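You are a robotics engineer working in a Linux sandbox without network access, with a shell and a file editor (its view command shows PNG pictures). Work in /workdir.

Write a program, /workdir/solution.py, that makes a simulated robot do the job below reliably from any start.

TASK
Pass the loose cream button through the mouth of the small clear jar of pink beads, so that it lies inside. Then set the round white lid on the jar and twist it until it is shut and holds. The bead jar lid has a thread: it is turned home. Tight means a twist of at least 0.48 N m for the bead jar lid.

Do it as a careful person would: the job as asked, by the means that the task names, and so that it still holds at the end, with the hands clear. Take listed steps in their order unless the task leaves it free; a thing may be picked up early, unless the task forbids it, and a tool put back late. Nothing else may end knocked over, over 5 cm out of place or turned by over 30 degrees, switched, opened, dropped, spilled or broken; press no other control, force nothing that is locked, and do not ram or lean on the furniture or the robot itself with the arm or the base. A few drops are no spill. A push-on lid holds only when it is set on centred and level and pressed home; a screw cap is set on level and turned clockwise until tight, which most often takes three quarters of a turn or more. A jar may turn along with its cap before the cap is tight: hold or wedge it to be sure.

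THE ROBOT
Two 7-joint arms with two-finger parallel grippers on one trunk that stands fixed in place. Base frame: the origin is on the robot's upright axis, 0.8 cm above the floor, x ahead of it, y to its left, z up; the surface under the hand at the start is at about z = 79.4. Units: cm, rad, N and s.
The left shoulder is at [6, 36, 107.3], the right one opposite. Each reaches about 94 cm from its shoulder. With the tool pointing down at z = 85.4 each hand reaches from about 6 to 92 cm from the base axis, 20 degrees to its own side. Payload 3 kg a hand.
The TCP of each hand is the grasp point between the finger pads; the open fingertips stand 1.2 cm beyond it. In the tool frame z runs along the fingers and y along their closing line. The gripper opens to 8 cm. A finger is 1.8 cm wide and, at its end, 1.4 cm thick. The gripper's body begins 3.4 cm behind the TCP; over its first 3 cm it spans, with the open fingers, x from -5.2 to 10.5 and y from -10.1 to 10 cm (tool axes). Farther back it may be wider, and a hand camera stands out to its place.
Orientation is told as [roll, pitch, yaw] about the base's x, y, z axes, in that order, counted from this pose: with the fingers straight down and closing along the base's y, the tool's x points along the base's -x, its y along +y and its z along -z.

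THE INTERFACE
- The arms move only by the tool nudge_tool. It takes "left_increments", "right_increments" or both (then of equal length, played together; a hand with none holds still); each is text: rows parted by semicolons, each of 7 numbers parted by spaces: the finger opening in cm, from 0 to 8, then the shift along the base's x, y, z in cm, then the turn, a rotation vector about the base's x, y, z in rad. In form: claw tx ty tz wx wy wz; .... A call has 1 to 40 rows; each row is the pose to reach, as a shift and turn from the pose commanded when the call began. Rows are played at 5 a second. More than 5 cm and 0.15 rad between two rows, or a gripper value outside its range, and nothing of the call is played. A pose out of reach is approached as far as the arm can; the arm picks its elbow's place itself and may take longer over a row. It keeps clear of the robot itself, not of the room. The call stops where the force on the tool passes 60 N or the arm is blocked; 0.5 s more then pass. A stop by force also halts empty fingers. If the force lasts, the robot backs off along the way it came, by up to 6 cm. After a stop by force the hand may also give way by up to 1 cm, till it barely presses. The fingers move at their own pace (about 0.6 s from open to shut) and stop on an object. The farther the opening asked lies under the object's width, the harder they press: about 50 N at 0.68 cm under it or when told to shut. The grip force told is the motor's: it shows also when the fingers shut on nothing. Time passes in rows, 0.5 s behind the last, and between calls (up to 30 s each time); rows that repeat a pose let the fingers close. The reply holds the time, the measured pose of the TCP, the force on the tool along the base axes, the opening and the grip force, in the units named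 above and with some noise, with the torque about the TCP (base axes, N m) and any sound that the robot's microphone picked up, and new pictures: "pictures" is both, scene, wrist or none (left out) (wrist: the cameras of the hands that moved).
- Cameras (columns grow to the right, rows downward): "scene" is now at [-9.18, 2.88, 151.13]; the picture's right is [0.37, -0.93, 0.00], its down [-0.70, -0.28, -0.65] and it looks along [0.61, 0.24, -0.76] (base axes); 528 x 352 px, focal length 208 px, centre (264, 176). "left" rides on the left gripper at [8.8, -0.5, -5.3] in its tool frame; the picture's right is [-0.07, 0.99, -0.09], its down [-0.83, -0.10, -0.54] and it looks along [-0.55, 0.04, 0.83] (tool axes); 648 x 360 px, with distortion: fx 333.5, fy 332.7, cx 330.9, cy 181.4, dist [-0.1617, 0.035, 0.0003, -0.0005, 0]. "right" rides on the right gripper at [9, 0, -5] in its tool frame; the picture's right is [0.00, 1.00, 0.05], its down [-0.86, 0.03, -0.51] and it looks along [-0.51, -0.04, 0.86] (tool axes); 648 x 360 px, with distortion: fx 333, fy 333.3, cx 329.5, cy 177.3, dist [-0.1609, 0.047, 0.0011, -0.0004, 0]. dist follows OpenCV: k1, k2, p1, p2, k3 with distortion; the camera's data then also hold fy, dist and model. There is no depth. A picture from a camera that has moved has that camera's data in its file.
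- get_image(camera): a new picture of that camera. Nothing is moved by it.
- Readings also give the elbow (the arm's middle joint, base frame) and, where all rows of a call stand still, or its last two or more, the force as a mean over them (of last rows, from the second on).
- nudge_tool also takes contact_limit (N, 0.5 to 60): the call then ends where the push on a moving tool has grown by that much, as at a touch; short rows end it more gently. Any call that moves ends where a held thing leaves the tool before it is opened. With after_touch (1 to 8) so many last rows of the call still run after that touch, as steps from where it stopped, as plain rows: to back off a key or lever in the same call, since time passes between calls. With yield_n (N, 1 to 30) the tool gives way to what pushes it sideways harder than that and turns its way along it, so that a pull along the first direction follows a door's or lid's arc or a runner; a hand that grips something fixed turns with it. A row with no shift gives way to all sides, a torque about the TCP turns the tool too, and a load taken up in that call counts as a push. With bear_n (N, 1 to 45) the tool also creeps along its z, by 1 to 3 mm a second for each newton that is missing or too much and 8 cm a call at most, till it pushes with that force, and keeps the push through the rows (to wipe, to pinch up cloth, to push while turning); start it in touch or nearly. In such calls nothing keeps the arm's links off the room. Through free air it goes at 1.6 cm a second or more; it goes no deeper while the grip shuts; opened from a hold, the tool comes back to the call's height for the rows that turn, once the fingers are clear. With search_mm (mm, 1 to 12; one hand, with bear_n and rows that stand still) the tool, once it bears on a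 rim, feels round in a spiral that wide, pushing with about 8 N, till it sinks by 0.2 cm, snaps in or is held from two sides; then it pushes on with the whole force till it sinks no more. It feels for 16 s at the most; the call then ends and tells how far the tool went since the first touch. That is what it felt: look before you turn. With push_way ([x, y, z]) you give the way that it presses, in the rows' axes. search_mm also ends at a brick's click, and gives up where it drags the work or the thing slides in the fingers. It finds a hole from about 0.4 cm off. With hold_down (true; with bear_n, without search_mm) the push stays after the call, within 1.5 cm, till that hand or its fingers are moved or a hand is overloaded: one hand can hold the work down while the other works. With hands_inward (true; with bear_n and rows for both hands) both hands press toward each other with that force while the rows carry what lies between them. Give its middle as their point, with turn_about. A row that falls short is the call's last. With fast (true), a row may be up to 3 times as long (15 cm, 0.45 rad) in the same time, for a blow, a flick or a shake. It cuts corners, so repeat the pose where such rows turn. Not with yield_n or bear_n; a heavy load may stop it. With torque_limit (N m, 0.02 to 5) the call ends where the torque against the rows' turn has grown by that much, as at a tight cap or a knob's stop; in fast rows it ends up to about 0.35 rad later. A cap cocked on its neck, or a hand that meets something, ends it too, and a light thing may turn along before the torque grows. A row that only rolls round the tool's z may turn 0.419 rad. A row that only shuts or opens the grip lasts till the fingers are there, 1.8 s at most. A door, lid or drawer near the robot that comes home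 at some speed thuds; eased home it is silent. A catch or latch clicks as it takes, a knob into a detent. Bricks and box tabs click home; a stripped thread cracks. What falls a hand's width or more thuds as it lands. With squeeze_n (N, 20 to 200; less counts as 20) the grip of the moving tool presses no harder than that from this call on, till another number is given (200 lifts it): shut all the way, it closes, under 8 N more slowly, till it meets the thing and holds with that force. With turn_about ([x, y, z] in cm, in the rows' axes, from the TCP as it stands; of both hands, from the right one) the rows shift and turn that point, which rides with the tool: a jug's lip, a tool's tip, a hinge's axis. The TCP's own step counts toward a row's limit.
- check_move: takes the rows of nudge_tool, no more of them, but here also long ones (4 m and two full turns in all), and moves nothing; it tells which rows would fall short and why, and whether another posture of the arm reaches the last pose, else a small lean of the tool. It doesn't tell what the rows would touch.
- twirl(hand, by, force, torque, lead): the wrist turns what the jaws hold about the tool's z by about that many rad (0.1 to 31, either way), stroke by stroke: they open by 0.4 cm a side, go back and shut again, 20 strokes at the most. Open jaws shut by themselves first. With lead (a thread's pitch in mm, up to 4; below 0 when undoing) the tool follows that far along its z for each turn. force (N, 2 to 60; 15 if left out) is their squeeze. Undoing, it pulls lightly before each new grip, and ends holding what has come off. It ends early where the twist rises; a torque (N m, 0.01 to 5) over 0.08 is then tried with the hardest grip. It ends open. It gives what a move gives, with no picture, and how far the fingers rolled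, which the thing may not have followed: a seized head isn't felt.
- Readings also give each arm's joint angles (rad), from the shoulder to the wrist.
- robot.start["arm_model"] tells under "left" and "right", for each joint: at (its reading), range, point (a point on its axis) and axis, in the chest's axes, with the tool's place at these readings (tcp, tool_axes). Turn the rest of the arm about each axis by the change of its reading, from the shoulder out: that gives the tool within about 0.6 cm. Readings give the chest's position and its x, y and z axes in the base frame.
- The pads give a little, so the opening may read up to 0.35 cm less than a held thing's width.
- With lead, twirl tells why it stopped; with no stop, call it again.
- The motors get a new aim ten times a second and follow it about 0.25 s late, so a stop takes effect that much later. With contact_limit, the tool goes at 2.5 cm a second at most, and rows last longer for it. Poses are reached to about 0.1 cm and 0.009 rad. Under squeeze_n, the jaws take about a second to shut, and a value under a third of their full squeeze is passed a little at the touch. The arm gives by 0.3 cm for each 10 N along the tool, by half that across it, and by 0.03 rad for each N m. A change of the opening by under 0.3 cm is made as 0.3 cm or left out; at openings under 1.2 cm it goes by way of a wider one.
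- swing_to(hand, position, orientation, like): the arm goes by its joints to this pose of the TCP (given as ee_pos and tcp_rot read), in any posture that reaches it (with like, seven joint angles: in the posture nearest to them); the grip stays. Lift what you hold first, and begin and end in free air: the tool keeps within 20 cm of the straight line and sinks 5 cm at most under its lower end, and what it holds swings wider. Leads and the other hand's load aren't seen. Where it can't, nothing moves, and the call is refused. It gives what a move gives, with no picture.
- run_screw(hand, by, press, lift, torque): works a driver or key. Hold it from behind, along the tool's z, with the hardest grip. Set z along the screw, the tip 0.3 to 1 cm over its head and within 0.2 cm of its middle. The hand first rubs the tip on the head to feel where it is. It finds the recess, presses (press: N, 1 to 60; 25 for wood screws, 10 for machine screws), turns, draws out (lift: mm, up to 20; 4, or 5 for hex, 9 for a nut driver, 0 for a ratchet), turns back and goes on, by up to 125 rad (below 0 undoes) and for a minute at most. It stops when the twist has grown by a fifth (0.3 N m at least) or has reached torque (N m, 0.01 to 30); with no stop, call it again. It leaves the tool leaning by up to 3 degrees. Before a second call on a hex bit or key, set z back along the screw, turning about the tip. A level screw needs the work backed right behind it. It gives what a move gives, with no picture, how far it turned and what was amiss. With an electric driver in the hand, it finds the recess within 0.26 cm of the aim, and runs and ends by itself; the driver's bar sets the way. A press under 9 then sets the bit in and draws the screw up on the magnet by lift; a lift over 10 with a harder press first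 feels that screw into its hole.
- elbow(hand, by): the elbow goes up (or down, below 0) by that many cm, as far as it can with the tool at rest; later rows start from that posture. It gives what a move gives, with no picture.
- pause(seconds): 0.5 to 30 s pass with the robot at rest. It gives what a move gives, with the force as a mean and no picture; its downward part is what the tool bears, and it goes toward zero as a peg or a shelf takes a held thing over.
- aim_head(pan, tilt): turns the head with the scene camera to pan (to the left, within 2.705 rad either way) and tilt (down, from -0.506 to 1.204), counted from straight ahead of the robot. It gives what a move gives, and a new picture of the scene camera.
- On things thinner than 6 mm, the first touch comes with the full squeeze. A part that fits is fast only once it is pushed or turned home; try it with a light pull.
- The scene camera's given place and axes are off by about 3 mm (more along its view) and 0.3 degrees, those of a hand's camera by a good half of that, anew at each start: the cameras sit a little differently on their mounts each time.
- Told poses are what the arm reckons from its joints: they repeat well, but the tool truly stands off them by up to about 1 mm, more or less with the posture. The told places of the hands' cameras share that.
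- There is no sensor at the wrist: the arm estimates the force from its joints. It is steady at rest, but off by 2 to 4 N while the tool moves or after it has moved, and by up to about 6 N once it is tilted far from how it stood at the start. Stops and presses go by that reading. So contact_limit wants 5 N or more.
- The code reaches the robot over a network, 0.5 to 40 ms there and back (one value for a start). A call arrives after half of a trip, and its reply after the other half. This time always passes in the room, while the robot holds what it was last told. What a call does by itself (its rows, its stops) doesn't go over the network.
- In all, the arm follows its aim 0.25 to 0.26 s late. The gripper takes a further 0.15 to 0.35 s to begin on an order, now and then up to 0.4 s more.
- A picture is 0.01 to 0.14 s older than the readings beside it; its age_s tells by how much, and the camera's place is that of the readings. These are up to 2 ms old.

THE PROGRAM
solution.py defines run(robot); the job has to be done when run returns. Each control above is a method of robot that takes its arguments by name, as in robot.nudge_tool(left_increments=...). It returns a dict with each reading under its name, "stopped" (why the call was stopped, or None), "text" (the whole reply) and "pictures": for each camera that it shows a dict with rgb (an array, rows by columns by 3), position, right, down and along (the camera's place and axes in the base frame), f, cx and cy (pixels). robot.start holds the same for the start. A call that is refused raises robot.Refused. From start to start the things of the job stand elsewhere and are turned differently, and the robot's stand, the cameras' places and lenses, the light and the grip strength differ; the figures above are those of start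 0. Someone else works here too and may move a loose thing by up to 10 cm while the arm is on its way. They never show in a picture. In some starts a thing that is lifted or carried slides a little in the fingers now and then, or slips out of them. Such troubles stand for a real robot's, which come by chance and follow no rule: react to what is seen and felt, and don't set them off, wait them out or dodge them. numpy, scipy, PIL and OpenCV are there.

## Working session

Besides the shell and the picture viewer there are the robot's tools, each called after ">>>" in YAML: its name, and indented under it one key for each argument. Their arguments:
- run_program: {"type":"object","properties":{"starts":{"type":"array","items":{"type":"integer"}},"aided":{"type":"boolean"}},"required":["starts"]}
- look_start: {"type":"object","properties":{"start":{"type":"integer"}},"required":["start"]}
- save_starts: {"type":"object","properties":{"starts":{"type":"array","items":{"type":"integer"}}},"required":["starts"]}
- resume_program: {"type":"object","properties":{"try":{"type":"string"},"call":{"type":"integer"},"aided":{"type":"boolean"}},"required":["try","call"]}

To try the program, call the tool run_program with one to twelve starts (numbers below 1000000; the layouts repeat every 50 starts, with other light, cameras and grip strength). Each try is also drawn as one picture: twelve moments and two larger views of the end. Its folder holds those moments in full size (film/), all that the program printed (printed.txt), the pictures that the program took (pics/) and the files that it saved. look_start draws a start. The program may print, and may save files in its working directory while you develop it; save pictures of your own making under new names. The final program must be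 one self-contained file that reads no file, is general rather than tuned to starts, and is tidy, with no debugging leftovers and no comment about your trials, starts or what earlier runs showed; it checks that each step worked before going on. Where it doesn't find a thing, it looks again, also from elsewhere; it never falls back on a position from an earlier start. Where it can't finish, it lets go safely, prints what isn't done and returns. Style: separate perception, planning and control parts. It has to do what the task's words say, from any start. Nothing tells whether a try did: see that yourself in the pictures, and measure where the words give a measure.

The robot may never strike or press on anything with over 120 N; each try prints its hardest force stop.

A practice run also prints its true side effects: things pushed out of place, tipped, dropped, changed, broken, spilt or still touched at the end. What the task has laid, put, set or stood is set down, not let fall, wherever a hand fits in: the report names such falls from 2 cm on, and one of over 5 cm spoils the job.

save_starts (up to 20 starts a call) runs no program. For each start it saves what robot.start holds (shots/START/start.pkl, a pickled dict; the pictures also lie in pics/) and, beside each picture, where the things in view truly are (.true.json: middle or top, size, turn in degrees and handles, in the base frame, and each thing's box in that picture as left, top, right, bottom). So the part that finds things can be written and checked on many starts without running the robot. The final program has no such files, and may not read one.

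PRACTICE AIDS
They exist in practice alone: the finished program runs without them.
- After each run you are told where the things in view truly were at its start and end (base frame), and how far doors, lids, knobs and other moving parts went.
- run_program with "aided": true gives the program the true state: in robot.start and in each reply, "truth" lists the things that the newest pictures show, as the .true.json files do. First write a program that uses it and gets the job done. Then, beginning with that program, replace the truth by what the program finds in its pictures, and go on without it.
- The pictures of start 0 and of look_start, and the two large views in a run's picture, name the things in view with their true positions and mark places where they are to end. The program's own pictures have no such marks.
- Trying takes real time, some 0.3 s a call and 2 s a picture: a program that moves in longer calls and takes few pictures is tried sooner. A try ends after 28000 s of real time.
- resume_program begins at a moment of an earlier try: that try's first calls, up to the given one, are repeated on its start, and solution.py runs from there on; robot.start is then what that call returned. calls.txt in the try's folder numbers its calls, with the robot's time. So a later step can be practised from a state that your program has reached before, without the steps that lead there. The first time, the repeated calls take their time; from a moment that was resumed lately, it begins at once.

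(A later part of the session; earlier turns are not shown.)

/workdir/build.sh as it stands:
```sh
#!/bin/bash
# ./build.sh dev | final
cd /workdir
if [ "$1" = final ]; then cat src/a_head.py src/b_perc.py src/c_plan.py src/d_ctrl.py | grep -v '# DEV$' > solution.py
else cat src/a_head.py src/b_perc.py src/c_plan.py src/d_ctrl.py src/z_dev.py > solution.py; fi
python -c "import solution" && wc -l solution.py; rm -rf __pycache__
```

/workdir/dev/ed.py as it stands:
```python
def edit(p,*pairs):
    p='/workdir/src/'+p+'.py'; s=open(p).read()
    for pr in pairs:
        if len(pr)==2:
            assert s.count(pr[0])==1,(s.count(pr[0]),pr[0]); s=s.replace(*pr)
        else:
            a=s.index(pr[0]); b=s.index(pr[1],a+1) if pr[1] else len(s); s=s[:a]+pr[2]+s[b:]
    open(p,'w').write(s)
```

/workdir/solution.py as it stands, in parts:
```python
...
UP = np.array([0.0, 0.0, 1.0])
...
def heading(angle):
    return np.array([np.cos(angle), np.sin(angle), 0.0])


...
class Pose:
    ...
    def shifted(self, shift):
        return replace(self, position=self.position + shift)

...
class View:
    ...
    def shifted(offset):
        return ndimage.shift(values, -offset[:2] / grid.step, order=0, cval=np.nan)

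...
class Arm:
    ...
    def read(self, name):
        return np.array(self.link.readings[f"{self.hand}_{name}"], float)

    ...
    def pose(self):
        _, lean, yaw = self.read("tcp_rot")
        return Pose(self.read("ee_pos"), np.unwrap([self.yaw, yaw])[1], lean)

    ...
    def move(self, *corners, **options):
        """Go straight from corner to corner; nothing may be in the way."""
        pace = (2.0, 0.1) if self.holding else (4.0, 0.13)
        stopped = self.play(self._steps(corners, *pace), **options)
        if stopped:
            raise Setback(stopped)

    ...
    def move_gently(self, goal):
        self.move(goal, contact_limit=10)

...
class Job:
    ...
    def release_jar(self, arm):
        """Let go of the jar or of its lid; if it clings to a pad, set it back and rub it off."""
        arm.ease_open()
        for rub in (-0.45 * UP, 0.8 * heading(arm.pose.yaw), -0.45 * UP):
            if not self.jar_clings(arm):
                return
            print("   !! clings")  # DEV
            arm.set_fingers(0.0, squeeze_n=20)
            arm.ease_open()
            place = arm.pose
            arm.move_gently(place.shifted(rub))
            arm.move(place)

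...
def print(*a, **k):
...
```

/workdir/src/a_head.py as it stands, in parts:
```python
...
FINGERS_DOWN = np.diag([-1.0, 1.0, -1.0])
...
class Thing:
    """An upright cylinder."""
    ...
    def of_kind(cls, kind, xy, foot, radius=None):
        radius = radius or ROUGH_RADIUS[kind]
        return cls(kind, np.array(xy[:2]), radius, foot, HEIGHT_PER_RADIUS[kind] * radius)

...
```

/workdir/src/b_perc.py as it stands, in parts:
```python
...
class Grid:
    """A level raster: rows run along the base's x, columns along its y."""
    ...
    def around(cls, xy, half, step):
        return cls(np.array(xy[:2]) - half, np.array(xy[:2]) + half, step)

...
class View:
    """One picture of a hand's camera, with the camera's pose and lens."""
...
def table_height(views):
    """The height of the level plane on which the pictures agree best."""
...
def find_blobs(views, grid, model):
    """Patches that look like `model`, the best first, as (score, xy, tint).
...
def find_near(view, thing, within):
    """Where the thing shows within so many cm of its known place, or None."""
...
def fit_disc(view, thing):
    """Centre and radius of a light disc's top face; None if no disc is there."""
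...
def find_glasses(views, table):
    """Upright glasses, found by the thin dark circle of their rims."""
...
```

```bash
cd /workdir && awk '$1>=257 && $1<=262' runs/037_start162/log.txt | sed -E 's/ +/ /g' | cut -c1-330; grep -n -A8 'aside' runs/037_start169/dev.txt | cut -c1-200;  awk '$1>=100 && $1<=123' runs/037_start169/log.txt | sed -E 's/ +/ /g' | cut -c1-260 | tail -8
```

```text
257 373.0 nudge r 1 [ 5.77 0. 0. -0.45 -0.01 -0. -0. ] {'contact_limit': 10} -> [49.2 11.3 80.01] [ 0.01 -0.01 0.2 ] [ 0. 0.2 -0.3] 5.72 [ 1.34 0.77 -0.55 1.82 0.59 0.71 0.27] stopped in row 1 (right hand): the force on the tool changed by as much as was asked; the commanded pose now lies on the row's lin [[49.3, 11.4, 79.1], [4
258 373.7 nudge r 1 [ 5.77 0. 0. 1. -0. -0. -0. ] -> [49.19 11.21 80.76] [-0.01 0. 0.2 ] [0.3 0.4 0.2] 5.72 [ 1.35 0.76 -0.56 1.82 0.56 0.74 0.28] [[49.3, 11.4, 79.1], [49.4, 11.9, 76.0], [49.3, 11.4, 76.2]] 
259 None check r 4 [ 5.77 4.58 -3.95 3.23 0.12 0.39 -0.93] -> None None None None None [[49.3, 11.4, 79.1], [49.4, 11.9, 76.0], [49.3, 11.4, 76.2]] 
260 None check r 6 [ 5.77 -4.6 4.18 3.23 -0.46 0.14 2.17] -> None None None None None [[49.3, 11.4, 79.1], [49.4, 11.9, 76.0], [49.3, 11.4, 76.2]] 
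261 376.2 nudge r 10 [ 5.77 4.58 -3.95 3.23 0.12 0.39 -0.93] -> [53.62 7.11 83.47] [ 0. 0.39 -0.74] [-1.1 -0.1 -0.2] 5.72 [ 1.14 0.74 -0.56 1.74 0.92 1.05 0.83] [[49.3, 11.4, 79.1], [49.4, 11.9, 76.0], [49.3, 11.4, 76.2]] 
21:   !! aside [55.47  9.24 78.05]
22-   locate lid err [0.01 0.03] dia 5.36 [5.4, 5.4, 1.2] z 78.05 79.29 [78.0, 79.2] [-0.08 -0.02]
23-   hollow 0.04
24-   check: right hand would fall short: row 7, 8, 9, 10, 11, 12, 13, 14, 15, 16, 17, 18, 19, 20, 21 (row 7: joint 7 at its end (1 is at the shoulder); short by 0.0 cm and 
25-   check: right hand would fall short: row 7, 8, 13, 14 (row 7: joint 7 at its end (1 is at the shoulder); short by 0.2 cm and 0.157 rad; another posture of the arm reach
26-   !! turn over [54.71 10.03] -1.87 [-0.48, 1.09, -0.58, 0.91]
27-Setback in setting the lid on the jar: the right hand falls short of its goal
28-   locate lid err [0.04 0.08] dia 5.36 [5.4, 5.4, 1.2] z 78.05 79.29 [78.0, 79.2] [ 0.03 -0.13]
29-   hollow 0.02
112 162.6 nudge r 3 [ 6.05 -0.61 0.76 0.01 0. 0. -0. ] -> [50.32 14.65 89.04] [0.01 0.4 2.31] [-1.2 -0.6 0.3] 6.03 [ 0.41 0.76 0.67 1.58 -0.91 1.22 -0.89] [[54.7, 10.0, 78.6], [49.5, -16.1, 81.3], [49.2, -15.5, 81.4]] 
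117 None check r 21 [ 6.05 4.38 -4.61 -9.37 0.48 -0.6 2.91] -> None None None None None [[54.7, 10.0, 78.6], [49.5, -16.1, 81.3], [49.2, -15.5, 81.4]] ['right hand would fall short: row 7, 8, 9, 10, 11, 12, 13, 14, 15, 16, 17, 18, 19, 20, 21 (row 7: joint 7 at
118 None check r 22 [ 6.05 4.38 -4.61 -9.37 0.24 -0.61 2.34] -> None None None None None [[54.7, 10.0, 78.6], [49.5, -16.1, 81.3], [49.2, -15.5, 81.4]] ['right hand would fall short: row 7, 8, 13, 14 (row 7: joint 7 at its end (1 is at the shoulder); short by 
119 None check r 23 [ 6.05 4.38 -4.61 -9.37 0.14 -0.6 2.05] -> None None None None None [[54.7, 10.0, 78.6], [49.5, -16.1, 81.3], [49.2, -15.5, 81.4]] 
120 169.4 nudge r 20 [ 6.05 2.58 -2.46 -0.01 0.58 -0.29 -2.34] -> [52.98 12.16 89.02] [-0. -0.11 -0.1 ] [-1.4 -0.8 0.2] 6.03 [ 0.45 0.6 0.41 1.76 -0.45 0.8 1.19] [[54.7, 10.0, 78.6], [49.5, -16.1, 81.3], [49.2, -15.5, 81.4]] 
121 172.9 nudge r 14 [ 6.05 1.84 -1.79 0.01 -0.35 -0.24 -1.75] -> [54.6 10.51 89.03] [ 0.01 -0.45 -1.78] [2.1 0.7 1.1] 6.03 [ 1.5 1.71 -1.83 1.14 1.41 1.98 2.07] [[54.7, 10.0, 78.6], [49.5, -16.1, 81.3], [49.2, -15.5, 81.4]] ['right hand out of reach, approach
122 174.6 nudge r 5 [ 6.05 -5.25 -5.03 13.02 0. 0. -0. ] -> [ 49.43 5.35 102.04] [-0.01 -0.45 -1.78] [ 1.3 -0.1 0. ] 6.03 [ 1.74 1.45 -1.78 1.46 1.03 1.97 1.9 ] [[54.7, 10.0, 78.6], [49.5, -16.1, 81.3], [49.2, -15.5, 81.4]] 
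123 179.1 swing r 1 [] -> [ 35.98 -48.03 118.01] [ 0. -0. 0.] [0.8 0.9 0.2] 6.03 [-0.31 -0.76 -0.05 2.47 -0.04 1.43 -0.34] [[54.7, 10.0, 78.6], [49.5, -16.1, 81.3], [49.2, -15.5, 81.4]] 
```

```bash
cd /workdir && python - <<'E'
exec(open('/workdir/dev/ed.py').read())
edit('d_ctrl',("for rub in (-0.45 * UP, 0.8 * heading(arm.pose.yaw), -0.45 * UP):","for rub in (-0.4 * UP, 0.8 * heading(arm.pose.yaw), -0.4 * UP):"),
("            arm.move_gently(place.shifted(rub))","            arm.move(place.shifted(rub))"))
E
./build.sh final
python -m pyflakes solution.py 2>&1 | head; awk 'length>120' solution.py; grep -n -i -E 'dev|truth|start [0-9]' solution.py
python - <<'E'
import ast,re
s=open('/workdir/solution.py').read(); t=ast.parse(s)
names=set()
for n in ast.walk(t):
    if isinstance(n,(ast.FunctionDef,ast.ClassDef)): names.add(n.name)
    if isinstance(n,ast.Name) and isinstance(n.ctx,ast.Store): names.add(n.id)
    if isinstance(n,ast.Attribute) and isinstance(n.ctx,ast.Store): names.add(n.attr)
    if isinstance(n,ast.arg): names.add(n.arg)
    if isinstance(n,ast.alias): names.add(n.asname or n.name)
print([n for n in names if len(re.findall(r'\b'+re.escape(n)+r'\b',s))<2])
E
```

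```text
1426 solution.py
python3.13: No module named pyflakes
[]
```

>>> run_program:
  starts: [200,201,202,203,204,206,207,209,213,217]

```text
start 200: the program ran to its end; ended at 350 s after 257 calls; force stops 0; side effects: none; picture: runs/038_start200/film.png
truly, at the start (base frame, cm): button middle [60.6, 32.0, 79.6], turned -43.0 degrees; bead jar top [59.5, -2.3, 79.8], turned 10.0 degrees; bead jar middle [59.5, -2.3, 82.9], turned 10.0 degrees; bead jar lid middle [62.2, -15.8, 80.0], turned -39.0 degrees; tumbler middle [44.9, 48.5, 84.2], turned -22.0 degrees; round greeting stamp middle [80.6, -38.3, 80.2], turned 93.0 degrees; stamp positioner lid middle [80.2, -39.9, 80.6], turned to -0.0 degrees (shut 0.0, open 174.0); stamp positioner middle [81.1, -39.9, 80.0], turned -87.0 degrees
truly, at the end (base frame, cm): button middle [59.8, -1.8, 82.8], turned -26.0 degrees; bead jar top [59.6, -2.2, 79.8], turned 0.0 degrees; bead jar middle [59.6, -2.2, 82.9], turned 0.0 degrees; tumbler middle [44.9, 48.5, 84.2], turned -22.0 degrees
truly, parts that move: stamp positioner lid turns from 0 (shut) to 174 (open) degrees: -0 at the start, -0 to -0 on the way, -0 at the end; red ink pad lid turns from 0 (shut) to 118 (open) degrees: -0 at the start, -0 to -0 on the way, -0 at the end; month stamp case spine turns from 0 (shut) to 90 (open) degrees: -0 at the start, -0 to -0 on the way, -0 at the end; tea stamp case lid turns from 0 (shut) to 90 (open) degrees: -0 at the start, -0 to -0 on the way, -0 at the end; month stamp case sleeve turns from 0 (shut) to 5 (open) degrees: 0 at the start, 0 to 0 on the way, 0 at the end; tea stamp case sleeve turns from 0 (shut) to 5 (open) degrees: -0 at the start, -0 to -0 on the way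, -0 at the end; month stamp case lid turns from 0 (shut) to 90 (open) degrees: -0 at the start, -0 to -0 on the way, -0 at the end; tea stamp case spine turns from 0 (shut) to 90 (open) degrees: -0 at the start, -0 to -0 on the way, -0 at the end
Setback in putting the button into the jar: the button does not show where the hand expects it
The lid is tightened with 0.82 N m.
The job is done.

start 201: the program ran to its end; ended at 339 s after 255 calls; force stops 0; side effects: none; picture: runs/038_start201/film.png
truly, at the start (base frame, cm): button middle [62.2, -3.3, 71.1], turned 158.0 degrees; bead jar top [62.2, -8.4, 71.3], turned 126.0 degrees; bead jar middle [62.2, -8.4, 74.0], turned 126.0 degrees; bead jar lid middle [58.7, -20.1, 71.4], turned -87.0 degrees; stamp positioner lid middle [70.9, -43.4, 72.0], turned to -0.0 degrees (shut 0.0, open 174.0); round greeting stamp middle [71.3, -42.0, 71.6], turned 85.0 degrees; stamp positioner middle [71.6, -43.5, 71.4], turned -95.0 degrees; red ink pad lid middle [66.3, -57.6, 72.3], turned to -0.0 degrees (shut 0.0, open 118.0); grid paper pad middle [80.9, -2.9, 71.3], turned -95.0 degrees; red ink pad middle [66.4, -57.6, 71.5], turned -86.0 degrees; garden stamp case middle [80.2, 34.0, 71.4], turned -94.0 degrees
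truly, at the end (base frame, cm): button middle [62.9, -8.4, 73.8], turned 49.0 degrees; bead jar top [62.6, -8.2, 71.3], turned 118.0 degrees; bead jar middle [62.6, -8.2, 74.0], turned 118.0 degrees
truly, parts that move: stamp positioner lid turns from 0 (shut) to 174 (open) degrees: -0 at the start, -0 to -0 on the way, -0 at the end; red ink pad lid turns from 0 (shut) to 118 (open) degrees: -0 at the start, -0 to -0 on the way, -0 at the end; month stamp case spine turns from 0 (shut) to 90 (open) degrees: -0 at the start, -0 to -0 on the way, -0 at the end; month stamp case sleeve turns from 0 (shut) to 5 (open) degrees: 0 at the start, 0 to 0 on the way, 0 at the end; month stamp case lid turns from 0 (shut) to 90 (open) degrees: -0 at the start, -0 to -0 on the way, -0 at the end; tea stamp case lid turns from 0 (shut) to 90 (open) degrees: -0 at the start, -0 to -0 on the way, -0 at the end; tea stamp case sleeve turns from 0 (shut) to 5 (open) degrees: -0 at the start, -0 to -0 on the way, -0 at the end; tea stamp case spine turns from 0 (shut) to 90 (open) degrees: -0 at the start, -0 to -0 on the way, -0 at the end
Setback in putting the button into the jar: the button does not show where the hand expects it
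The lid is tightened with 0.77 N m.
The job is done.

start 202: the program ran to its end; ended at 323 s after 230 calls; force stops 0; side effects: none; picture: runs/038_start202/film.png
truly, at the start (base frame, cm): button middle [65.8, 27.3, 82.2], turned 150.0 degrees; bead jar top [66.7, 5.7, 82.4], turned -29.0 degrees; bead jar middle [66.7, 5.7, 85.5], turned -29.0 degrees; bead jar lid middle [59.8, -15.4, 82.6], turned -113.0 degrees; tumbler middle [53.6, 21.9, 86.6], turned -18.0 degrees; round greeting stamp middle [84.8, -36.4, 82.8], turned 95.0 degrees; stamp positioner lid middle [84.5, -38.1, 83.2], turned to -0.0 degrees (shut 0.0, open 174.0); stamp positioner middle [85.3, -38.0, 82.6], turned -85.0 degrees
truly, at the end (base frame, cm): button middle [67.3, 6.2, 85.5], turned -128.0 degrees; bead jar top [66.9, 5.8, 82.4], turned -28.0 degrees; bead jar middle [66.9, 5.8, 85.5], turned -28.0 degrees
truly, parts that move: stamp positioner lid turns from 0 (shut) to 174 (open) degrees: -0 at the start, -0 to -0 on the way, -0 at the end; red ink pad lid turns from 0 (shut) to 118 (open) degrees: -0 at the start, -0 to -0 on the way, -0 at the end; tea stamp case lid turns from 0 (shut) to 90 (open) degrees: -0 at the start, -0 to -0 on the way, -0 at the end; month stamp case spine turns from 0 (shut) to 90 (open) degrees: -0 at the start, -0 to -0 on the way, -0 at the end; tea stamp case sleeve turns from 0 (shut) to 5 (open) degrees: -0 at the start, -0 to -0 on the way, -0 at the end; month stamp case lid turns from 0 (shut) to 90 (open) degrees: -0 at the start, -0 to -0 on the way, -0 at the end; tea stamp case spine turns from 0 (shut) to 90 (open) degrees: -0 at the start, -0 to -0 on the way, -0 at the end; garden stamp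 case spine turns from 0 (shut) to 90 (open) degrees: 90 at the start, 90 to 90 on the way, 90 at the end
The lid is tightened with 0.89 N m.
The job is done.

start 203: the program ran to its end; ended at 313 s after 220 calls; force stops 0; side effects: none; picture: runs/038_start203/film.png
truly, at the start (base frame, cm): button middle [27.7, 22.0, 80.5], turned 26.0 degrees; bead jar middle [27.2, -2.5, 83.8], turned -83.0 degrees; garden stamp case middle [65.8, 33.2, 80.9], turned -94.0 degrees; tea stamp case spine middle [76.8, 12.7, 81.8], turned to -0.0 degrees (shut 0.0, open 90.0); tea stamp case sleeve middle [76.1, 5.8, 82.5], turned to -0.0 degrees (shut 0.0, open 5.0); tea stamp case lid middle [76.1, 5.3, 82.3], turned to -0.0 degrees (shut 0.0, open 90.0); tea stamp case middle [76.1, 5.7, 81.4], turned -96.0 degrees; garden stamp case spine middle [66.4, 41.2, 80.7], turned to 90.0 degrees (shut 0.0, open 90.0); bead jar lid middle [39.6, -27.5, 81.0], turned -123.0 degrees; moth stamp middle [83.8, 32.8, 80.7], turned -98.0 degrees; desk mat middle [78.9, 40.0, 80.5], turned -96.0 degrees; best-wishes stamp middle [88.7, 32.2, 80.7], turned -98.0 degrees; tumbler middle [43.7, 44.5, 85.5], turned 115.0 degrees; daisy stamp sheet middle [88.9, 32.1, 80.6], turned -98.0 degrees; garden stamp case sleeve middle [66.9, 49.1, 80.6], turned to -0.0 degrees (shut 0.0, open 5.0); garden stamp case lid middle [67.0, 49.6, 80.8], turned to 90.0 degrees (shut 0.0, open 90.0)
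truly, at the end (base frame, cm): button middle [27.7, -2.6, 83.7], turned 81.0 degrees; bead jar top [27.3, -2.2, 80.8], turned -86.0 degrees; bead jar middle [27.3, -2.2, 83.8], turned -86.0 degrees; tumbler middle [43.7, 44.5, 85.5], turned 115.0 degrees; stamp positioner lid middle [55.1, -54.2, 81.6], turned to -0.0 degrees (shut 0.0, open 174.0); round greeting stamp middle [55.7, -52.7, 81.1], turned 84.0 degrees; stamp positioner middle [55.9, -54.3, 80.9], turned -96.0 degrees; red ink pad lid middle [49.9, -70.3, 81.9], turned to -0.0 degrees (shut 0.0, open 118.0)
truly, parts that move: tea stamp case spine turns from 0 (shut) to 90 (open) degrees: -0 at the start, -0 to -0 on the way, -0 at the end; tea stamp case sleeve turns from 0 (shut) to 5 (open) degrees: -0 at the start, -0 to -0 on the way, -0 at the end; tea stamp case lid turns from 0 (shut) to 90 (open) degrees: -0 at the start, -0 to -0 on the way, -0 at the end; garden stamp case spine turns from 0 (shut) to 90 (open) degrees: 90 at the start, 90 to 90 on the way, 90 at the end; garden stamp case sleeve turns from 0 (shut) to 5 (open) degrees: -0 at the start, -0 to -0 on the way, -0 at the end; garden stamp case lid turns from 0 (shut) to 90 (open) degrees: 90 at the start, 90 to 90 on the way, 90 at the end; month stamp case spine turns from 0 (shut) to 90 (open) degrees: -0 at the start, -0 to -0 on the way, -0 at the end; stamp positioner lid turns from 0 (shut) to 174 (open) degrees: -0 at the start, -0 to -0 on the way, -0 at the end
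The lid is tightened with 0.88 N m.
The job is done.

start 204: the program ran to its end; ended at 320 s after 243 calls; force stops 0; side effects: none; picture: runs/038_start204/film.png
truly, at the start (base frame, cm): button middle [48.4, -22.2, 81.5], turned 174.0 degrees; bead jar top [42.4, -18.5, 81.7], turned 55.0 degrees; bead jar middle [42.4, -18.5, 84.8], turned 55.0 degrees; bead jar lid middle [35.0, -52.6, 81.9], turned -100.0 degrees; tumbler middle [63.4, -18.7, 86.0], turned 55.0 degrees
truly, at the end (base frame, cm): bead jar top [42.9, -18.5, 81.7], turned 55.0 degrees; bead jar middle [42.9, -18.5, 84.8], turned 55.0 degrees; bead jar lid middle [42.9, -18.5, 88.0], turned -6.0 degrees
truly, parts that move: month stamp case spine turns from 0 (shut) to 90 (open) degrees: -0 at the start, -0 to -0 on the way, -0 at the end; month stamp case lid turns from 0 (shut) to 90 (open) degrees: -0 at the start, -0 to -0 on the way, -0 at the end; month stamp case sleeve turns from 0 (shut) to 5 (open) degrees: 0 at the start, 0 to 0 on the way, 0 at the end; tea stamp case lid turns from 0 (shut) to 90 (open) degrees: -0 at the start, -0 to -0 on the way, -0 at the end; tea stamp case sleeve turns from 0 (shut) to 5 (open) degrees: -0 at the start, -0 to -0 on the way, -0 at the end; tea stamp case spine turns from 0 (shut) to 90 (open) degrees: -0 at the start, -0 to -0 on the way, -0 at the end; garden stamp case spine turns from 0 (shut) to 90 (open) degrees: 90 at the start, 90 to 90 on the way, 90 at the end; stamp positioner lid turns from 0 (shut) to 174 (open) degrees: -0 at the start, -0 to -0 on the way, -0 at the end
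Setback in putting the button into the jar: the button does not show where the hand expects it
The lid is tightened with 0.79 N m.
The job is done.

start 206: the program ran to its end; ended at 317 s after 238 calls; force stops 0; side effects: none; picture: runs/038_start206/film.png
truly, at the start (base frame, cm): button middle [50.6, -6.0, 79.9], turned 55.0 degrees; bead jar top [51.5, -0.1, 80.1], turned 58.0 degrees; bead jar middle [51.5, -0.1, 83.1], turned 58.0 degrees; tumbler middle [62.4, -24.9, 84.7], turned 102.0 degrees; bead jar lid middle [53.6, -15.9, 80.3], turned -90.0 degrees; garden stamp case middle [80.4, 43.3, 80.3], turned -87.0 degrees; grid paper pad middle [86.2, 2.1, 80.1], turned -89.0 degrees; tea stamp case sleeve middle [94.0, 17.3, 81.8], turned to -0.0 degrees (shut 0.0, open 5.0); tea stamp case lid middle [94.0, 16.8, 81.6], turned to -0.0 degrees (shut 0.0, open 90.0); tea stamp case spine middle [93.8, 24.3, 81.1], turned to -0.0 degrees (shut 0.0, open 90.0)
truly, at the end (base frame, cm): bead jar top [51.8, -0.1, 80.1], turned 56.0 degrees; bead jar middle [51.8, -0.1, 83.1], turned 56.0 degrees
truly, parts that move: tea stamp case sleeve turns from 0 (shut) to 5 (open) degrees: -0 at the start, -0 to -0 on the way, -0 at the end; tea stamp case lid turns from 0 (shut) to 90 (open) degrees: -0 at the start, -0 to -0 on the way, -0 at the end; tea stamp case spine turns from 0 (shut) to 90 (open) degrees: -0 at the start, -0 to -0 on the way, -0 at the end; red ink pad lid turns from 0 (shut) to 118 (open) degrees: -0 at the start, -0 to -0 on the way, -0 at the end; stamp positioner lid turns from 0 (shut) to 174 (open) degrees: -0 at the start, -0 to -0 on the way, -0 at the end; month stamp case spine turns from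 0 (shut) to 90 (open) degrees: -0 at the start, -0 to -0 on the way, -0 at the end
The lid is tightened with 0.88 N m.
The job is done.

start 207: the program ran to its end; ended at 358 s after 258 calls; force stops 0; side effects: none; picture: runs/038_start207/film.png
truly, at the start (base frame, cm): bead jar top [60.9, 15.3, 72.8], turned -38.0 degrees; bead jar middle [60.9, 15.3, 75.6], turned -38.0 degrees; bead jar lid middle [59.0, -19.4, 73.0], turned -126.0 degrees; tumbler middle [49.4, 33.0, 76.9], turned -170.0 degrees; garden stamp case middle [76.8, 36.4, 73.0], turned -88.0 degrees; round greeting stamp middle [75.6, -43.2, 73.1], turned 90.0 degrees; garden stamp case spine middle [76.5, 43.7, 72.7], turned to 90.0 degrees (shut 0.0, open 90.0); stamp positioner lid middle [75.2, -44.6, 73.5], turned to -0.0 degrees (shut 0.0, open 174.0); stamp positioner middle [76.0, -44.6, 73.0], turned -90.0 degrees; grid paper pad middle [81.3, -1.7, 72.8], turned -90.0 degrees; tea stamp case spine middle [88.7, 18.7, 73.7], turned to -0.0 degrees (shut 0.0, open 90.0); garden stamp case sleeve middle [76.3, 51.0, 72.7], turned to -0.0 degrees (shut 0.0, open 5.0); month stamp case spine middle [88.9, -10.5, 73.7], turned to -0.0 degrees (shut 0.0, open 90.0); garden stamp case lid middle [76.3, 51.5, 72.9], turned to 90.0 degrees (shut 0.0, open 90.0); tea stamp case sleeve middle [88.8, 12.2, 74.4], turned to -0.0 degrees (shut 0.0, open 5.0); sailboat stamp middle [88.0, -4.0, 74.0], turned 49.0 degrees
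truly, at the end (base frame, cm): bead jar top [60.8, 15.3, 72.8], turned -44.0 degrees; bead jar middle [60.8, 15.3, 75.6], turned -44.0 degrees
truly, parts that move: garden stamp case spine turns from 0 (shut) to 90 (open) degrees: 90 at the start, 90 to 90 on the way, 90 at the end; stamp positioner lid turns from 0 (shut) to 174 (open) degrees: -0 at the start, -0 to -0 on the way, -0 at the end; tea stamp case spine turns from 0 (shut) to 90 (open) degrees: -0 at the start, -0 to -0 on the way, -0 at the end; garden stamp case sleeve turns from 0 (shut) to 5 (open) degrees: -0 at the start, -0 to -0 on the way, -0 at the end; month stamp case spine turns from 0 (shut) to 90 (open) degrees: -0 at the start, -0 to -0 on the way, -0 at the end; garden stamp case lid turns from 0 (shut) to 90 (open) degrees: 90 at the start, 90 to 90 on the way, 90 at the end; tea stamp case sleeve turns from 0 (shut) to 5 (open) degrees: -0 at the start, -0 to -0 on the way, -0 at the end; red ink pad lid turns from 0 (shut) to 118 (open) degrees: -0 at the start, -0 to -0 on the way, -0 at the end
Setback in putting the button into the jar: the button does not show where the hand expects it
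The lid is tightened with 0.81 N m.
The job is done.

start 209: the program ran to its end; ended at 488 s after 401 calls; force stops 0; side effects: none; picture: runs/038_start209/film.png
truly, at the start (base frame, cm): button middle [59.7, 35.4, 70.0], turned -92.0 degrees; bead jar top [53.9, 1.4, 70.3], turned -145.0 degrees; bead jar middle [53.9, 1.4, 72.9], turned -145.0 degrees; bead jar lid middle [53.4, -11.4, 70.4], turned -86.0 degrees; round greeting stamp middle [78.0, -34.6, 70.6], turned 96.0 degrees; stamp positioner lid middle [77.8, -36.1, 70.9], turned to -0.0 degrees (shut 0.0, open 174.0); stamp positioner middle [78.5, -36.0, 70.4], turned -84.0 degrees; tumbler middle [49.0, 53.0, 74.5], turned -179.0 degrees; garden stamp case middle [72.1, 41.6, 70.4], turned -83.0 degrees; grid paper pad middle [79.8, 5.6, 70.3], turned -84.0 degrees; month stamp case spine middle [87.9, -2.2, 71.1], turned to -0.0 degrees (shut 0.0, open 90.0); garden stamp case spine middle [71.2, 48.7, 70.2], turned to 90.0 degrees (shut 0.0, open 90.0); red ink pad lid middle [76.0, -50.9, 71.3], turned to -0.0 degrees (shut 0.0, open 118.0)
truly, at the end (base frame, cm): button middle [59.1, 45.3, 70.0], turned -92.0 degrees; bead jar top [53.9, 1.4, 70.3], turned -145.0 degrees; bead jar middle [53.9, 1.4, 72.9], turned -145.0 degrees
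truly, parts that move: stamp positioner lid turns from 0 (shut) to 174 (open) degrees: -0 at the start, -0 to -0 on the way, -0 at the end; month stamp case spine turns from 0 (shut) to 90 (open) degrees: -0 at the start, -0 to -0 on the way, -0 at the end; garden stamp case spine turns from 0 (shut) to 90 (open) degrees: 90 at the start, 90 to 90 on the way, 90 at the end; red ink pad lid turns from 0 (shut) to 118 (open) degrees: -0 at the start, -0 to -0 on the way, -0 at the end; tea stamp case lid turns from 0 (shut) to 90 (open) degrees: -0 at the start, -0 to -0 on the way, -0 at the end; tea stamp case sleeve turns from 0 (shut) to 5 (open) degrees: -0 at the start, -0 to -0 on the way, -0 at the end; tea stamp case spine turns from 0 (shut) to 90 (open) degrees: -0 at the start, -0 to -0 on the way, -0 at the end; month stamp case lid turns from 0 (shut) to 90 (open) degrees: -0 at the start, -0 to -0 on the way, -0 at the end
Setback in putting the button into the jar: the button does not show where the hand expects it
Setback in putting the button into the jar: the button does not show where the hand expects it
Setback in putting the button into the jar: the button does not show where the hand expects it
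Setback in putting the button into the jar: the button does not show where the hand expects it
Setback in putting the button into the jar: the button does not show where the hand expects it
Setback in putting the button into the jar: the button does not show where the hand expects it
Setback in putting the button into the jar: the button does not show where the hand expects it
Setback in putting the button into the jar: the button does not show where the hand expects it
Setback in putting the button into the jar: the button does not show where the hand expects it
Setback in putting the button into the jar: the button does not show where the hand expects it
Setback in putting the button into the jar: the button does not show where the hand expects it
Setback in putting the button into the jar: the button does not show where the hand expects it
Setback in putting the button into the jar: the button does not show where the hand expects it
Setback in putting the button into the jar: the button does not show where the hand expects it
Setback in putting the button into the jar: the button does not show where the hand expects it
Setback in putting the button into the jar: the button does not show where the hand expects it
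Setback in putting the button into the jar: the button does not show where the hand expects it
Setback in putting the button into the jar: the button does not show where the hand expects it
Setback in putting the button into the jar: the button does not show where the hand expects it
Setback in putting the button into the jar: the button does not show where the hand expects it
Not done: putting the button into the jar, setting the lid on the jar, turning the lid home, tightening the lid

start 213: the program ran to its end; ended at 323 s after 287 calls; force stops 0; side effects: none; picture: runs/038_start213/film.png
truly, at the start (base frame, cm): button middle [46.1, -7.1, 81.8], turned 114.0 degrees; bead jar top [62.3, 0.2, 82.0], turned -89.0 degrees; bead jar middle [62.3, 0.2, 85.1], turned -89.0 degrees; tumbler middle [54.8, -27.9, 86.9], turned -56.0 degrees; bead jar lid middle [52.3, -16.4, 82.2], turned -112.0 degrees; stamp positioner lid middle [78.8, -37.3, 82.8], turned to -0.0 degrees (shut 0.0, open 174.0); round greeting stamp middle [79.1, -35.7, 82.4], turned 96.0 degrees; stamp positioner middle [79.7, -37.2, 82.2], turned -84.0 degrees; red ink pad lid middle [77.0, -54.4, 83.2], turned to -0.0 degrees (shut 0.0, open 118.0); red ink pad middle [77.1, -54.4, 82.3], turned -75.0 degrees; grid paper pad middle [80.8, 10.8, 82.0], turned -84.0 degrees
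truly, at the end (base frame, cm): button middle [62.7, -0.4, 84.9], turned 56.0 degrees; bead jar top [62.5, 0.1, 82.0], turned -88.0 degrees; bead jar middle [62.5, 0.1, 85.1], turned -88.0 degrees; tumbler middle [54.8, -27.9, 86.9], turned -56.0 degrees
truly, parts that move: stamp positioner lid turns from 0 (shut) to 174 (open) degrees: -0 at the start, -0 to -0 on the way, -0 at the end; red ink pad lid turns from 0 (shut) to 118 (open) degrees: -0 at the start, -0 to -0 on the way, -0 at the end; blue ink pad lid turns from 0 (shut) to 118 (open) degrees: -0 at the start, -0 to -0 on the way, -0 at the end; month stamp case spine turns from 0 (shut) to 90 (open) degrees: -0 at the start, -0 to -0 on the way, -0 at the end; month stamp case sleeve turns from 0 (shut) to 5 (open) degrees: 0 at the start, 0 to 0 on the way, 0 at the end; month stamp case lid turns from 0 (shut) to 90 (open) degrees: -0 at the start, -0 to -0 on the way, -0 at the end; tea stamp case lid turns from 0 (shut) to 90 (open) degrees: -0 at the start, -0 to -0 on the way, -0 at the end; tea stamp case sleeve turns from 0 (shut) to 5 (open) degrees: -0 at the start, -0 to -0 on the way, -0 at the end
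Setback in turning the lid home: the lid is no longer where it was
Setback in turning the lid home: the right hand has no room to turn the lid
Setback in turning the lid home: the left hand has no room to turn the lid
Setback in turning the lid home: the left hand has no room to turn the lid
Setback in turning the lid home: the right hand has no room to turn the lid
Setback in turning the lid home: the right hand has no room to turn the lid
Setback in turning the lid home: the left hand has no room to turn the lid
Setback in turning the lid home: the left hand has no room to turn the lid
Setback in turning the lid home: the right hand has no room to turn the lid
Setback in turning the lid home: the right hand has no room to turn the lid
Setback in turning the lid home: the left hand has no room to turn the lid
Setback in turning the lid home: the left hand has no room to turn the lid
Setback in turning the lid home: the right hand has no room to turn the lid
Setback in turning the lid home: the right hand has no room to turn the lid
Setback in turning the lid home: the left hand has no room to turn the lid
Setback in turning the lid home: the left hand has no room to turn the lid
Setback in turning the lid home: the right hand has no room to turn the lid
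Setback in turning the lid home: the right hand has no room to turn the lid
Setback in turning the lid home: the left hand has no room to turn the lid
Setback in turning the lid home: the left hand has no room to turn the lid
Not done: turning the lid home, tightening the lid

start 217: the program ran to its end; ended at 325 s after 247 calls; force stops 0; side effects: none; picture: runs/038_start217/film.png
truly, at the start (base frame, cm): bead jar top [44.2, -16.5, 81.1], turned 110.0 degrees; bead jar middle [44.2, -16.5, 84.2], turned 110.0 degrees; tumbler middle [53.0, 31.7, 85.7], turned -99.0 degrees; bead jar lid middle [50.5, -9.0, 81.3], turned -111.0 degrees; grid paper pad middle [80.1, 5.5, 81.1], turned -86.0 degrees; tea stamp case sleeve middle [87.2, 21.1, 82.9], turned to -0.0 degrees (shut 0.0, open 5.0); tea stamp case lid middle [87.2, 20.6, 82.6], turned to -0.0 degrees (shut 0.0, open 90.0); sailboat stamp middle [87.5, 3.4, 82.4], turned 53.0 degrees; tea stamp case middle [87.2, 21.0, 81.7], turned -86.0 degrees; tea stamp case spine middle [86.6, 28.1, 82.1], turned to -0.0 degrees (shut 0.0, open 90.0); gift tag stamp middle [90.5, 6.8, 81.8], turned -127.0 degrees; craft mat middle [89.7, 4.1, 80.8], turned -86.0 degrees; month stamp case spine middle [89.1, -3.5, 82.1], turned to -0.0 degrees (shut 0.0, open 90.0); season stamp sheet middle [93.2, 2.1, 82.6], turned 53.0 degrees; month stamp case middle [93.3, 2.2, 82.5], turned 53.0 degrees
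truly, at the end (base frame, cm): button middle [44.1, -16.2, 84.0], turned 138.0 degrees; bead jar top [44.4, -16.4, 81.1], turned 101.0 degrees; bead jar middle [44.4, -16.4, 84.2], turned 101.0 degrees; tumbler middle [53.0, 31.7, 85.7], turned -99.0 degrees; bead jar lid middle [44.4, -16.4, 87.3], turned -35.0 degrees
truly, parts that move: tea stamp case sleeve turns from 0 (shut) to 5 (open) degrees: -0 at the start, -0 to -0 on the way, -0 at the end; tea stamp case lid turns from 0 (shut) to 90 (open) degrees: -0 at the start, -0 to -0 on the way, -0 at the end; tea stamp case spine turns from 0 (shut) to 90 (open) degrees: -0 at the start, -0 to -0 on the way, -0 at the end; month stamp case spine turns from 0 (shut) to 90 (open) degrees: -0 at the start, -0 to -0 on the way, -0 at the end; red ink pad lid turns from 0 (shut) to 118 (open) degrees: -0 at the start, -0 to -0 on the way, -0 at the end; stamp positioner lid turns from 0 (shut) to 174 (open) degrees: -0 at the start, -0 to -0 on the way, -0 at the end; garden stamp case spine turns from 0 (shut) to 90 (open) degrees: 90 at the start, 90 to 90 on the way, 90 at the end
Setback in putting the button into the jar: the button does not show where the hand expects it
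The lid is tightened with 0.98 N m.
The job is done.
```

```bash
cd /workdir; ls runs/038_start209/pics | grep png | head -24 | tr '\n' ' '; echo; ls runs/038_start213/pics | grep png | head -50 | tr '\n' ' '; cat runs/038_start209/pics/$(ls runs/038_start209/pics | grep json | tail -1); cat dev/rec.py
```

```text
000_left.png 000_right.png 000_scene.png 008_left.png 011_right.png 015_left.png 018_right.png 022_right.png 025_left.png 029_left.png 032_right.png 041_left.png 046_left.png 052_left.png 063_left.png 069_left.png 074_left.png 078_left.png 087_left.png 092_left.png 098_left.png 106_left.png 111_left.png 117_left.png 
000_left.png 000_right.png 000_scene.png 008_left.png 011_right.png 015_left.png 018_right.png 022_right.png 025_left.png 029_left.png 032_right.png 041_left.png 046_left.png 052_left.png 061_left.png 071_left.png 079_left.png 088_left.png 091_left.png 096_left.png 098_left.png 104_left.png 115_left.png 122_left.png 132_left.png 136_left.png 147_left.png 150_left.png 154_left.png 157_left.png 160_left.png 166_left.png 169_right.png 173_left.png 176_right.png 179_right.png 183_left.png 186_left.png 189_right.png 197_right.png 200_right.png 205_right.png 213_left.png 218_left.png 226_right.png 231_right.png 239_left.png 244_left.png 251_right.png 257_right.png {"position": [50.5, 43.92, 78.73], "right": [-0.1793, 0.9836, -0.0164], "down": [0.7893, 0.1538, 0.5944], "along": [0.5872, 0.0936, -0.804], "f": 293.9, "cx": 325.8, "cy": 183.6, "fy": 294.4, "dist": [-0.1306, 0.0303, -0.001, -0.0012, 0], "model": "radial", "age_s": 0.049}import glob,pickle,sys,time
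exec(open('src/a_head.py').read()); exec('\n'.join(l for l in open('src/b_perc.py').read().split('\n') if not l.endswith('# DEV')))
sys.path.insert(0,'dev'); from mont import mont
np.set_printoptions(precision=2,suppress=True,linewidth=200,legacy='1.25')
NM={'lid':'bead jar lid','button':'button','jar':'bead jar'}
def recs(pat):
    for f in sorted(glob.glob(f'runs/{pat}/rec.pkl')):
        n=f.split('/')[1]
        if n<'011': continue
        for i,r in enumerate(pickle.load(open(f,'rb'))):
            r['args']=[Thing(**a) if isinstance(a,dict) else a for a in r['args']]
            r['name']=n.replace('_start','s')+':%d'%i; r['thing']=r['args'][0]
            yield r
def view(r): return [View(*x) for x in r['raw']] if isinstance(r['raw'],list) else View(*r['raw'])
def show(l): return (255*np.clip((np.exp(l)-8)/255,0,1)**0.6)[...,::-1].astype(np.uint8)
def label(im,t):
    im=np.ascontiguousarray(im); cv2.putText(im,t,(3,12),0,0.4,(0,255,0),1); return im
```

```bash
cd /workdir && python - <<'E'
import cv2,numpy as np
a=[cv2.imread(f'runs/038_start209/pics/{n}_left.png') for n in ('078','087')]
b=[cv2.imread(f'runs/038_start213/pics/{n}_left.png') for n in ('147','150','154','157')]
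cv2.imwrite('view/f038.png',np.vstack([np.hstack(a),np.hstack(b[:2]),np.hstack(b[2:])]))
E
sed -n 135,165p runs/038_start213/calls.txt | tr '\n' ';'
```

```text
135 162.2 s nudge_tool;136 163.2 s pause;137 163.2 s get_image;138 165.0 s nudge_tool;139 167.4 s swing_to;140 168.5 s nudge_tool;141 169.5 s pause;142 169.5 s get_image;143 171.0 s nudge_tool;144 172.0 s pause;145 172.0 s get_image;146 173.9 s nudge_tool;147 174.9 s pause;148 175.0 s get_image;149 176.9 s nudge_tool;150 177.9 s pause;151 177.9 s get_image;152 180.5 s nudge_tool;153 181.6 s pause;154 181.6 s get_image;155 183.3 s nudge_tool;156 184.3 s pause;157 184.3 s get_image;158 186.5 s nudge_tool;159 187.5 s pause;160 187.5 s get_image;161 189.4 s nudge_tool;162 190.4 s pause;163 190.4 s get_image;164 197.7 s nudge_tool;165 200.0 s swing_to;
```

View /workdir/view/f038.png

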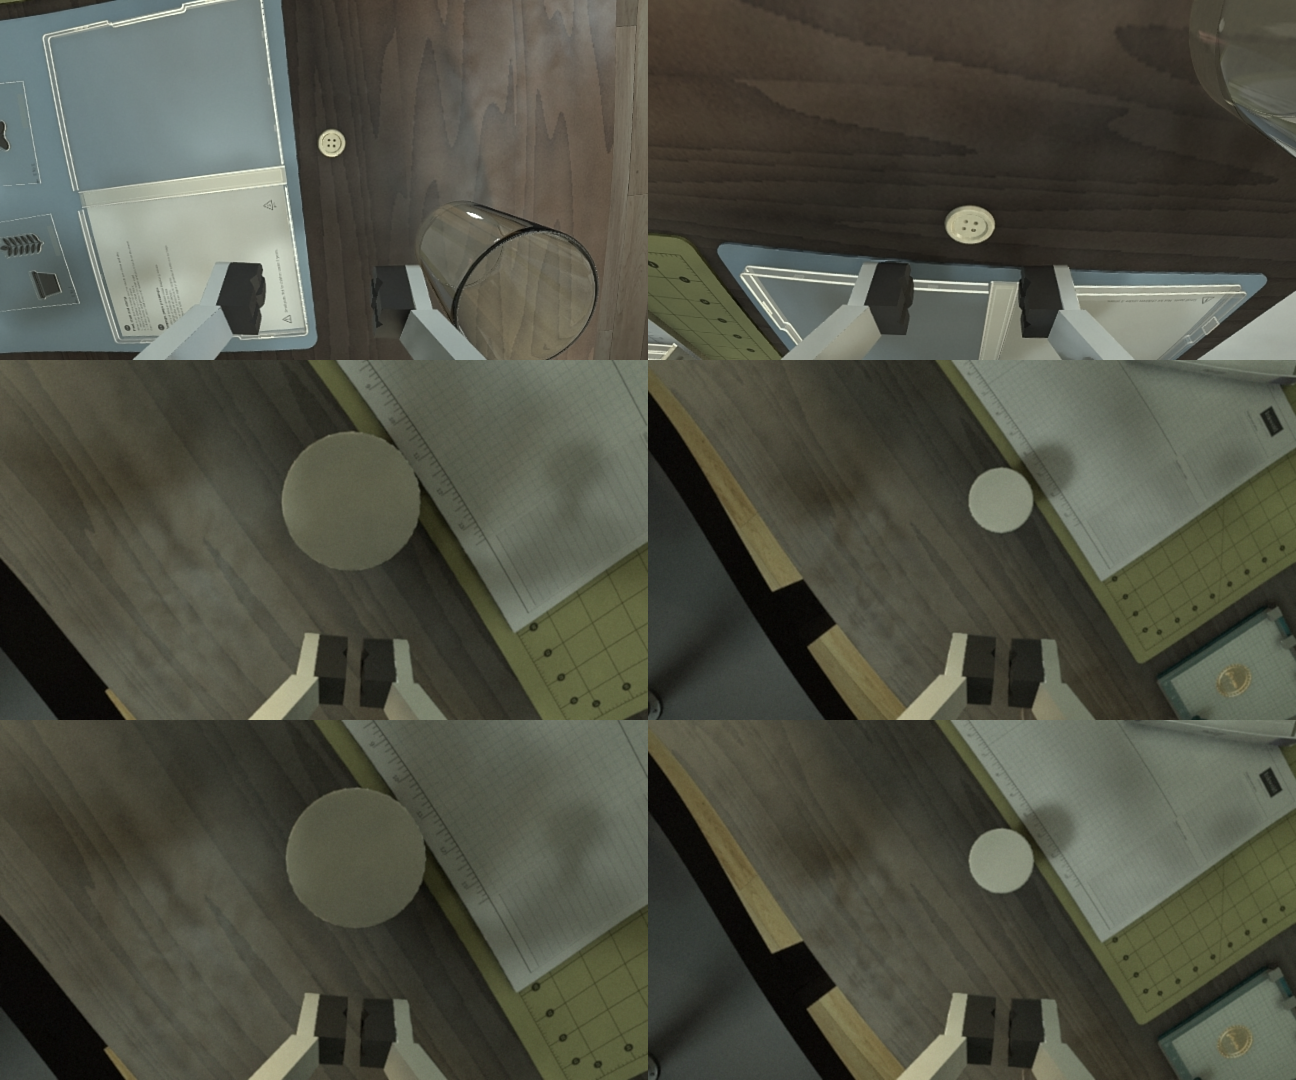

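```bash
cd /workdir && cat >> dev/rec.py <<'E'
import json
def picview(run,name,gap=4.0):
    """View from a saved picture of any run (tool pose from the camera's mount at the start)."""
    def load(n):
        p=json.load(open(f'runs/{run}/pics/{n}.json')); p['rgb']=cv2.imread(f'runs/{run}/pics/{n}.png')[...,::-1]; return p
    p,p0=load(name),load('000_'+name.split('_')[1])
    A=lambda q:np.array([q[k] for k in('right','down','along')]).T
    axes=A(p)@A(p0).T@FINGERS_DOWN
    tcp=np.array(p['position'])-axes@np.array([8.9,0,-5.2])
    return View(p,tcp,axes,gap)
def picnames(run): return sorted(f.split('/')[-1][:-4] for f in glob.glob(f'runs/{run}/pics/*.png') if '/000_' not in f)
E
cat > dev/t11.py <<'E'
exec(open('dev/rec.py').read())
run='038_start209'; n=picnames(run)
vs=[picview(run,k,8) for k in n[:8]]
t=table_height(vs); print('table',t,'true ~69.85')
for k in ('063_left','087_left'):
    v=picview(run,k,3.8)
    for z in (t,69.85):
        b=Thing.of_kind('button',(59.1,45.3),z,1.0)
        print(k,z,find_near(v,b,1.8),[(round(s,2),xy) for s,xy,_ in find_blobs([v],Grid.around(b.xy,5,0.1),b)],fit_disc(v,b))
run='038_start213'; n=picnames(run)
vs=[picview(run,k,8) for k in n[:8]]; print('table',table_height(vs),find_glasses(vs,81.6))
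i=n.index('166_left'); vs=[picview(run,k,8) for k in n[i:i+8]]; print(find_glasses(vs,81.6))
E
python dev/t11.py; grep -h survey runs/03[157]*/dev.txt | cut -c1-16 | tr '\n' ' '; for d in runs/0{21,22,23,29,31,35,37}_*; do grep -m1 'locate jar' $d/dev.txt 2>/dev/null| sed -E 's/.* z ([0-9.]+) [0-9.]+ \[([0-9.]+),.*/\1 \2/' | awk '{printf "%.2f ", $1-$2}'; done
```

```text
table 70.66392935215566 true ~69.85
063_left 70.66392935215566 [58.12 44.39] [(1.14, array([58.06, 44.32]))] None
063_left 69.85 [58.89 45.31] [(1.17, array([58.81, 45.25]))] (array([58.89, 45.32]), 0.964577366025137)
087_left 70.66392935215566 [58.03 44.99] [(1.26, array([58.  , 44.99]))] None
087_left 69.85 [58.85 45.1 ] [(1.31, array([58.79, 45.12]))] (array([58.85, 45.1 ]), 0.9760599625347222)
table 81.8578555738812 [Thing(kind='glass', xy=array([ 54.6, -27.8]), radius=4.75, foot=81.6, height=11.000000000000002)]
[Thing(kind='glass', xy=array([ 54.8, -28. ]), radius=4.75, foot=81.6, height=11.000000000000002), Thing(kind='glass', xy=array([62.2,  0. ]), radius=3.6999999999999997, foot=81.6, height=8.6)]
   survey 79.32     survey 74.41     survey 72.35     survey 82.57     survey 81.33     survey 70.03     survey 72.98     survey 70.04     survey 70.95     survey 77.88     survey 80.19     survey 80.64     survey 70.69     survey 80.64     survey 70.09     survey 70.09     survey 72.71     survey 73.4 [    survey 78.26  0.30 0.30 0.24 0.40 0.15 0.25 0.58 0.24 0.31 0.40 0.33 0.18 0.33 0.35 0.34 0.07 0.23 0.37 0.12 0.31 0.35 0.17 0.23 0.13 0.38 0.14 0.15 0.08 -0.11 0.14 0.19 0.14 0.39 0.39 0.31 0.40 0.26 
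```

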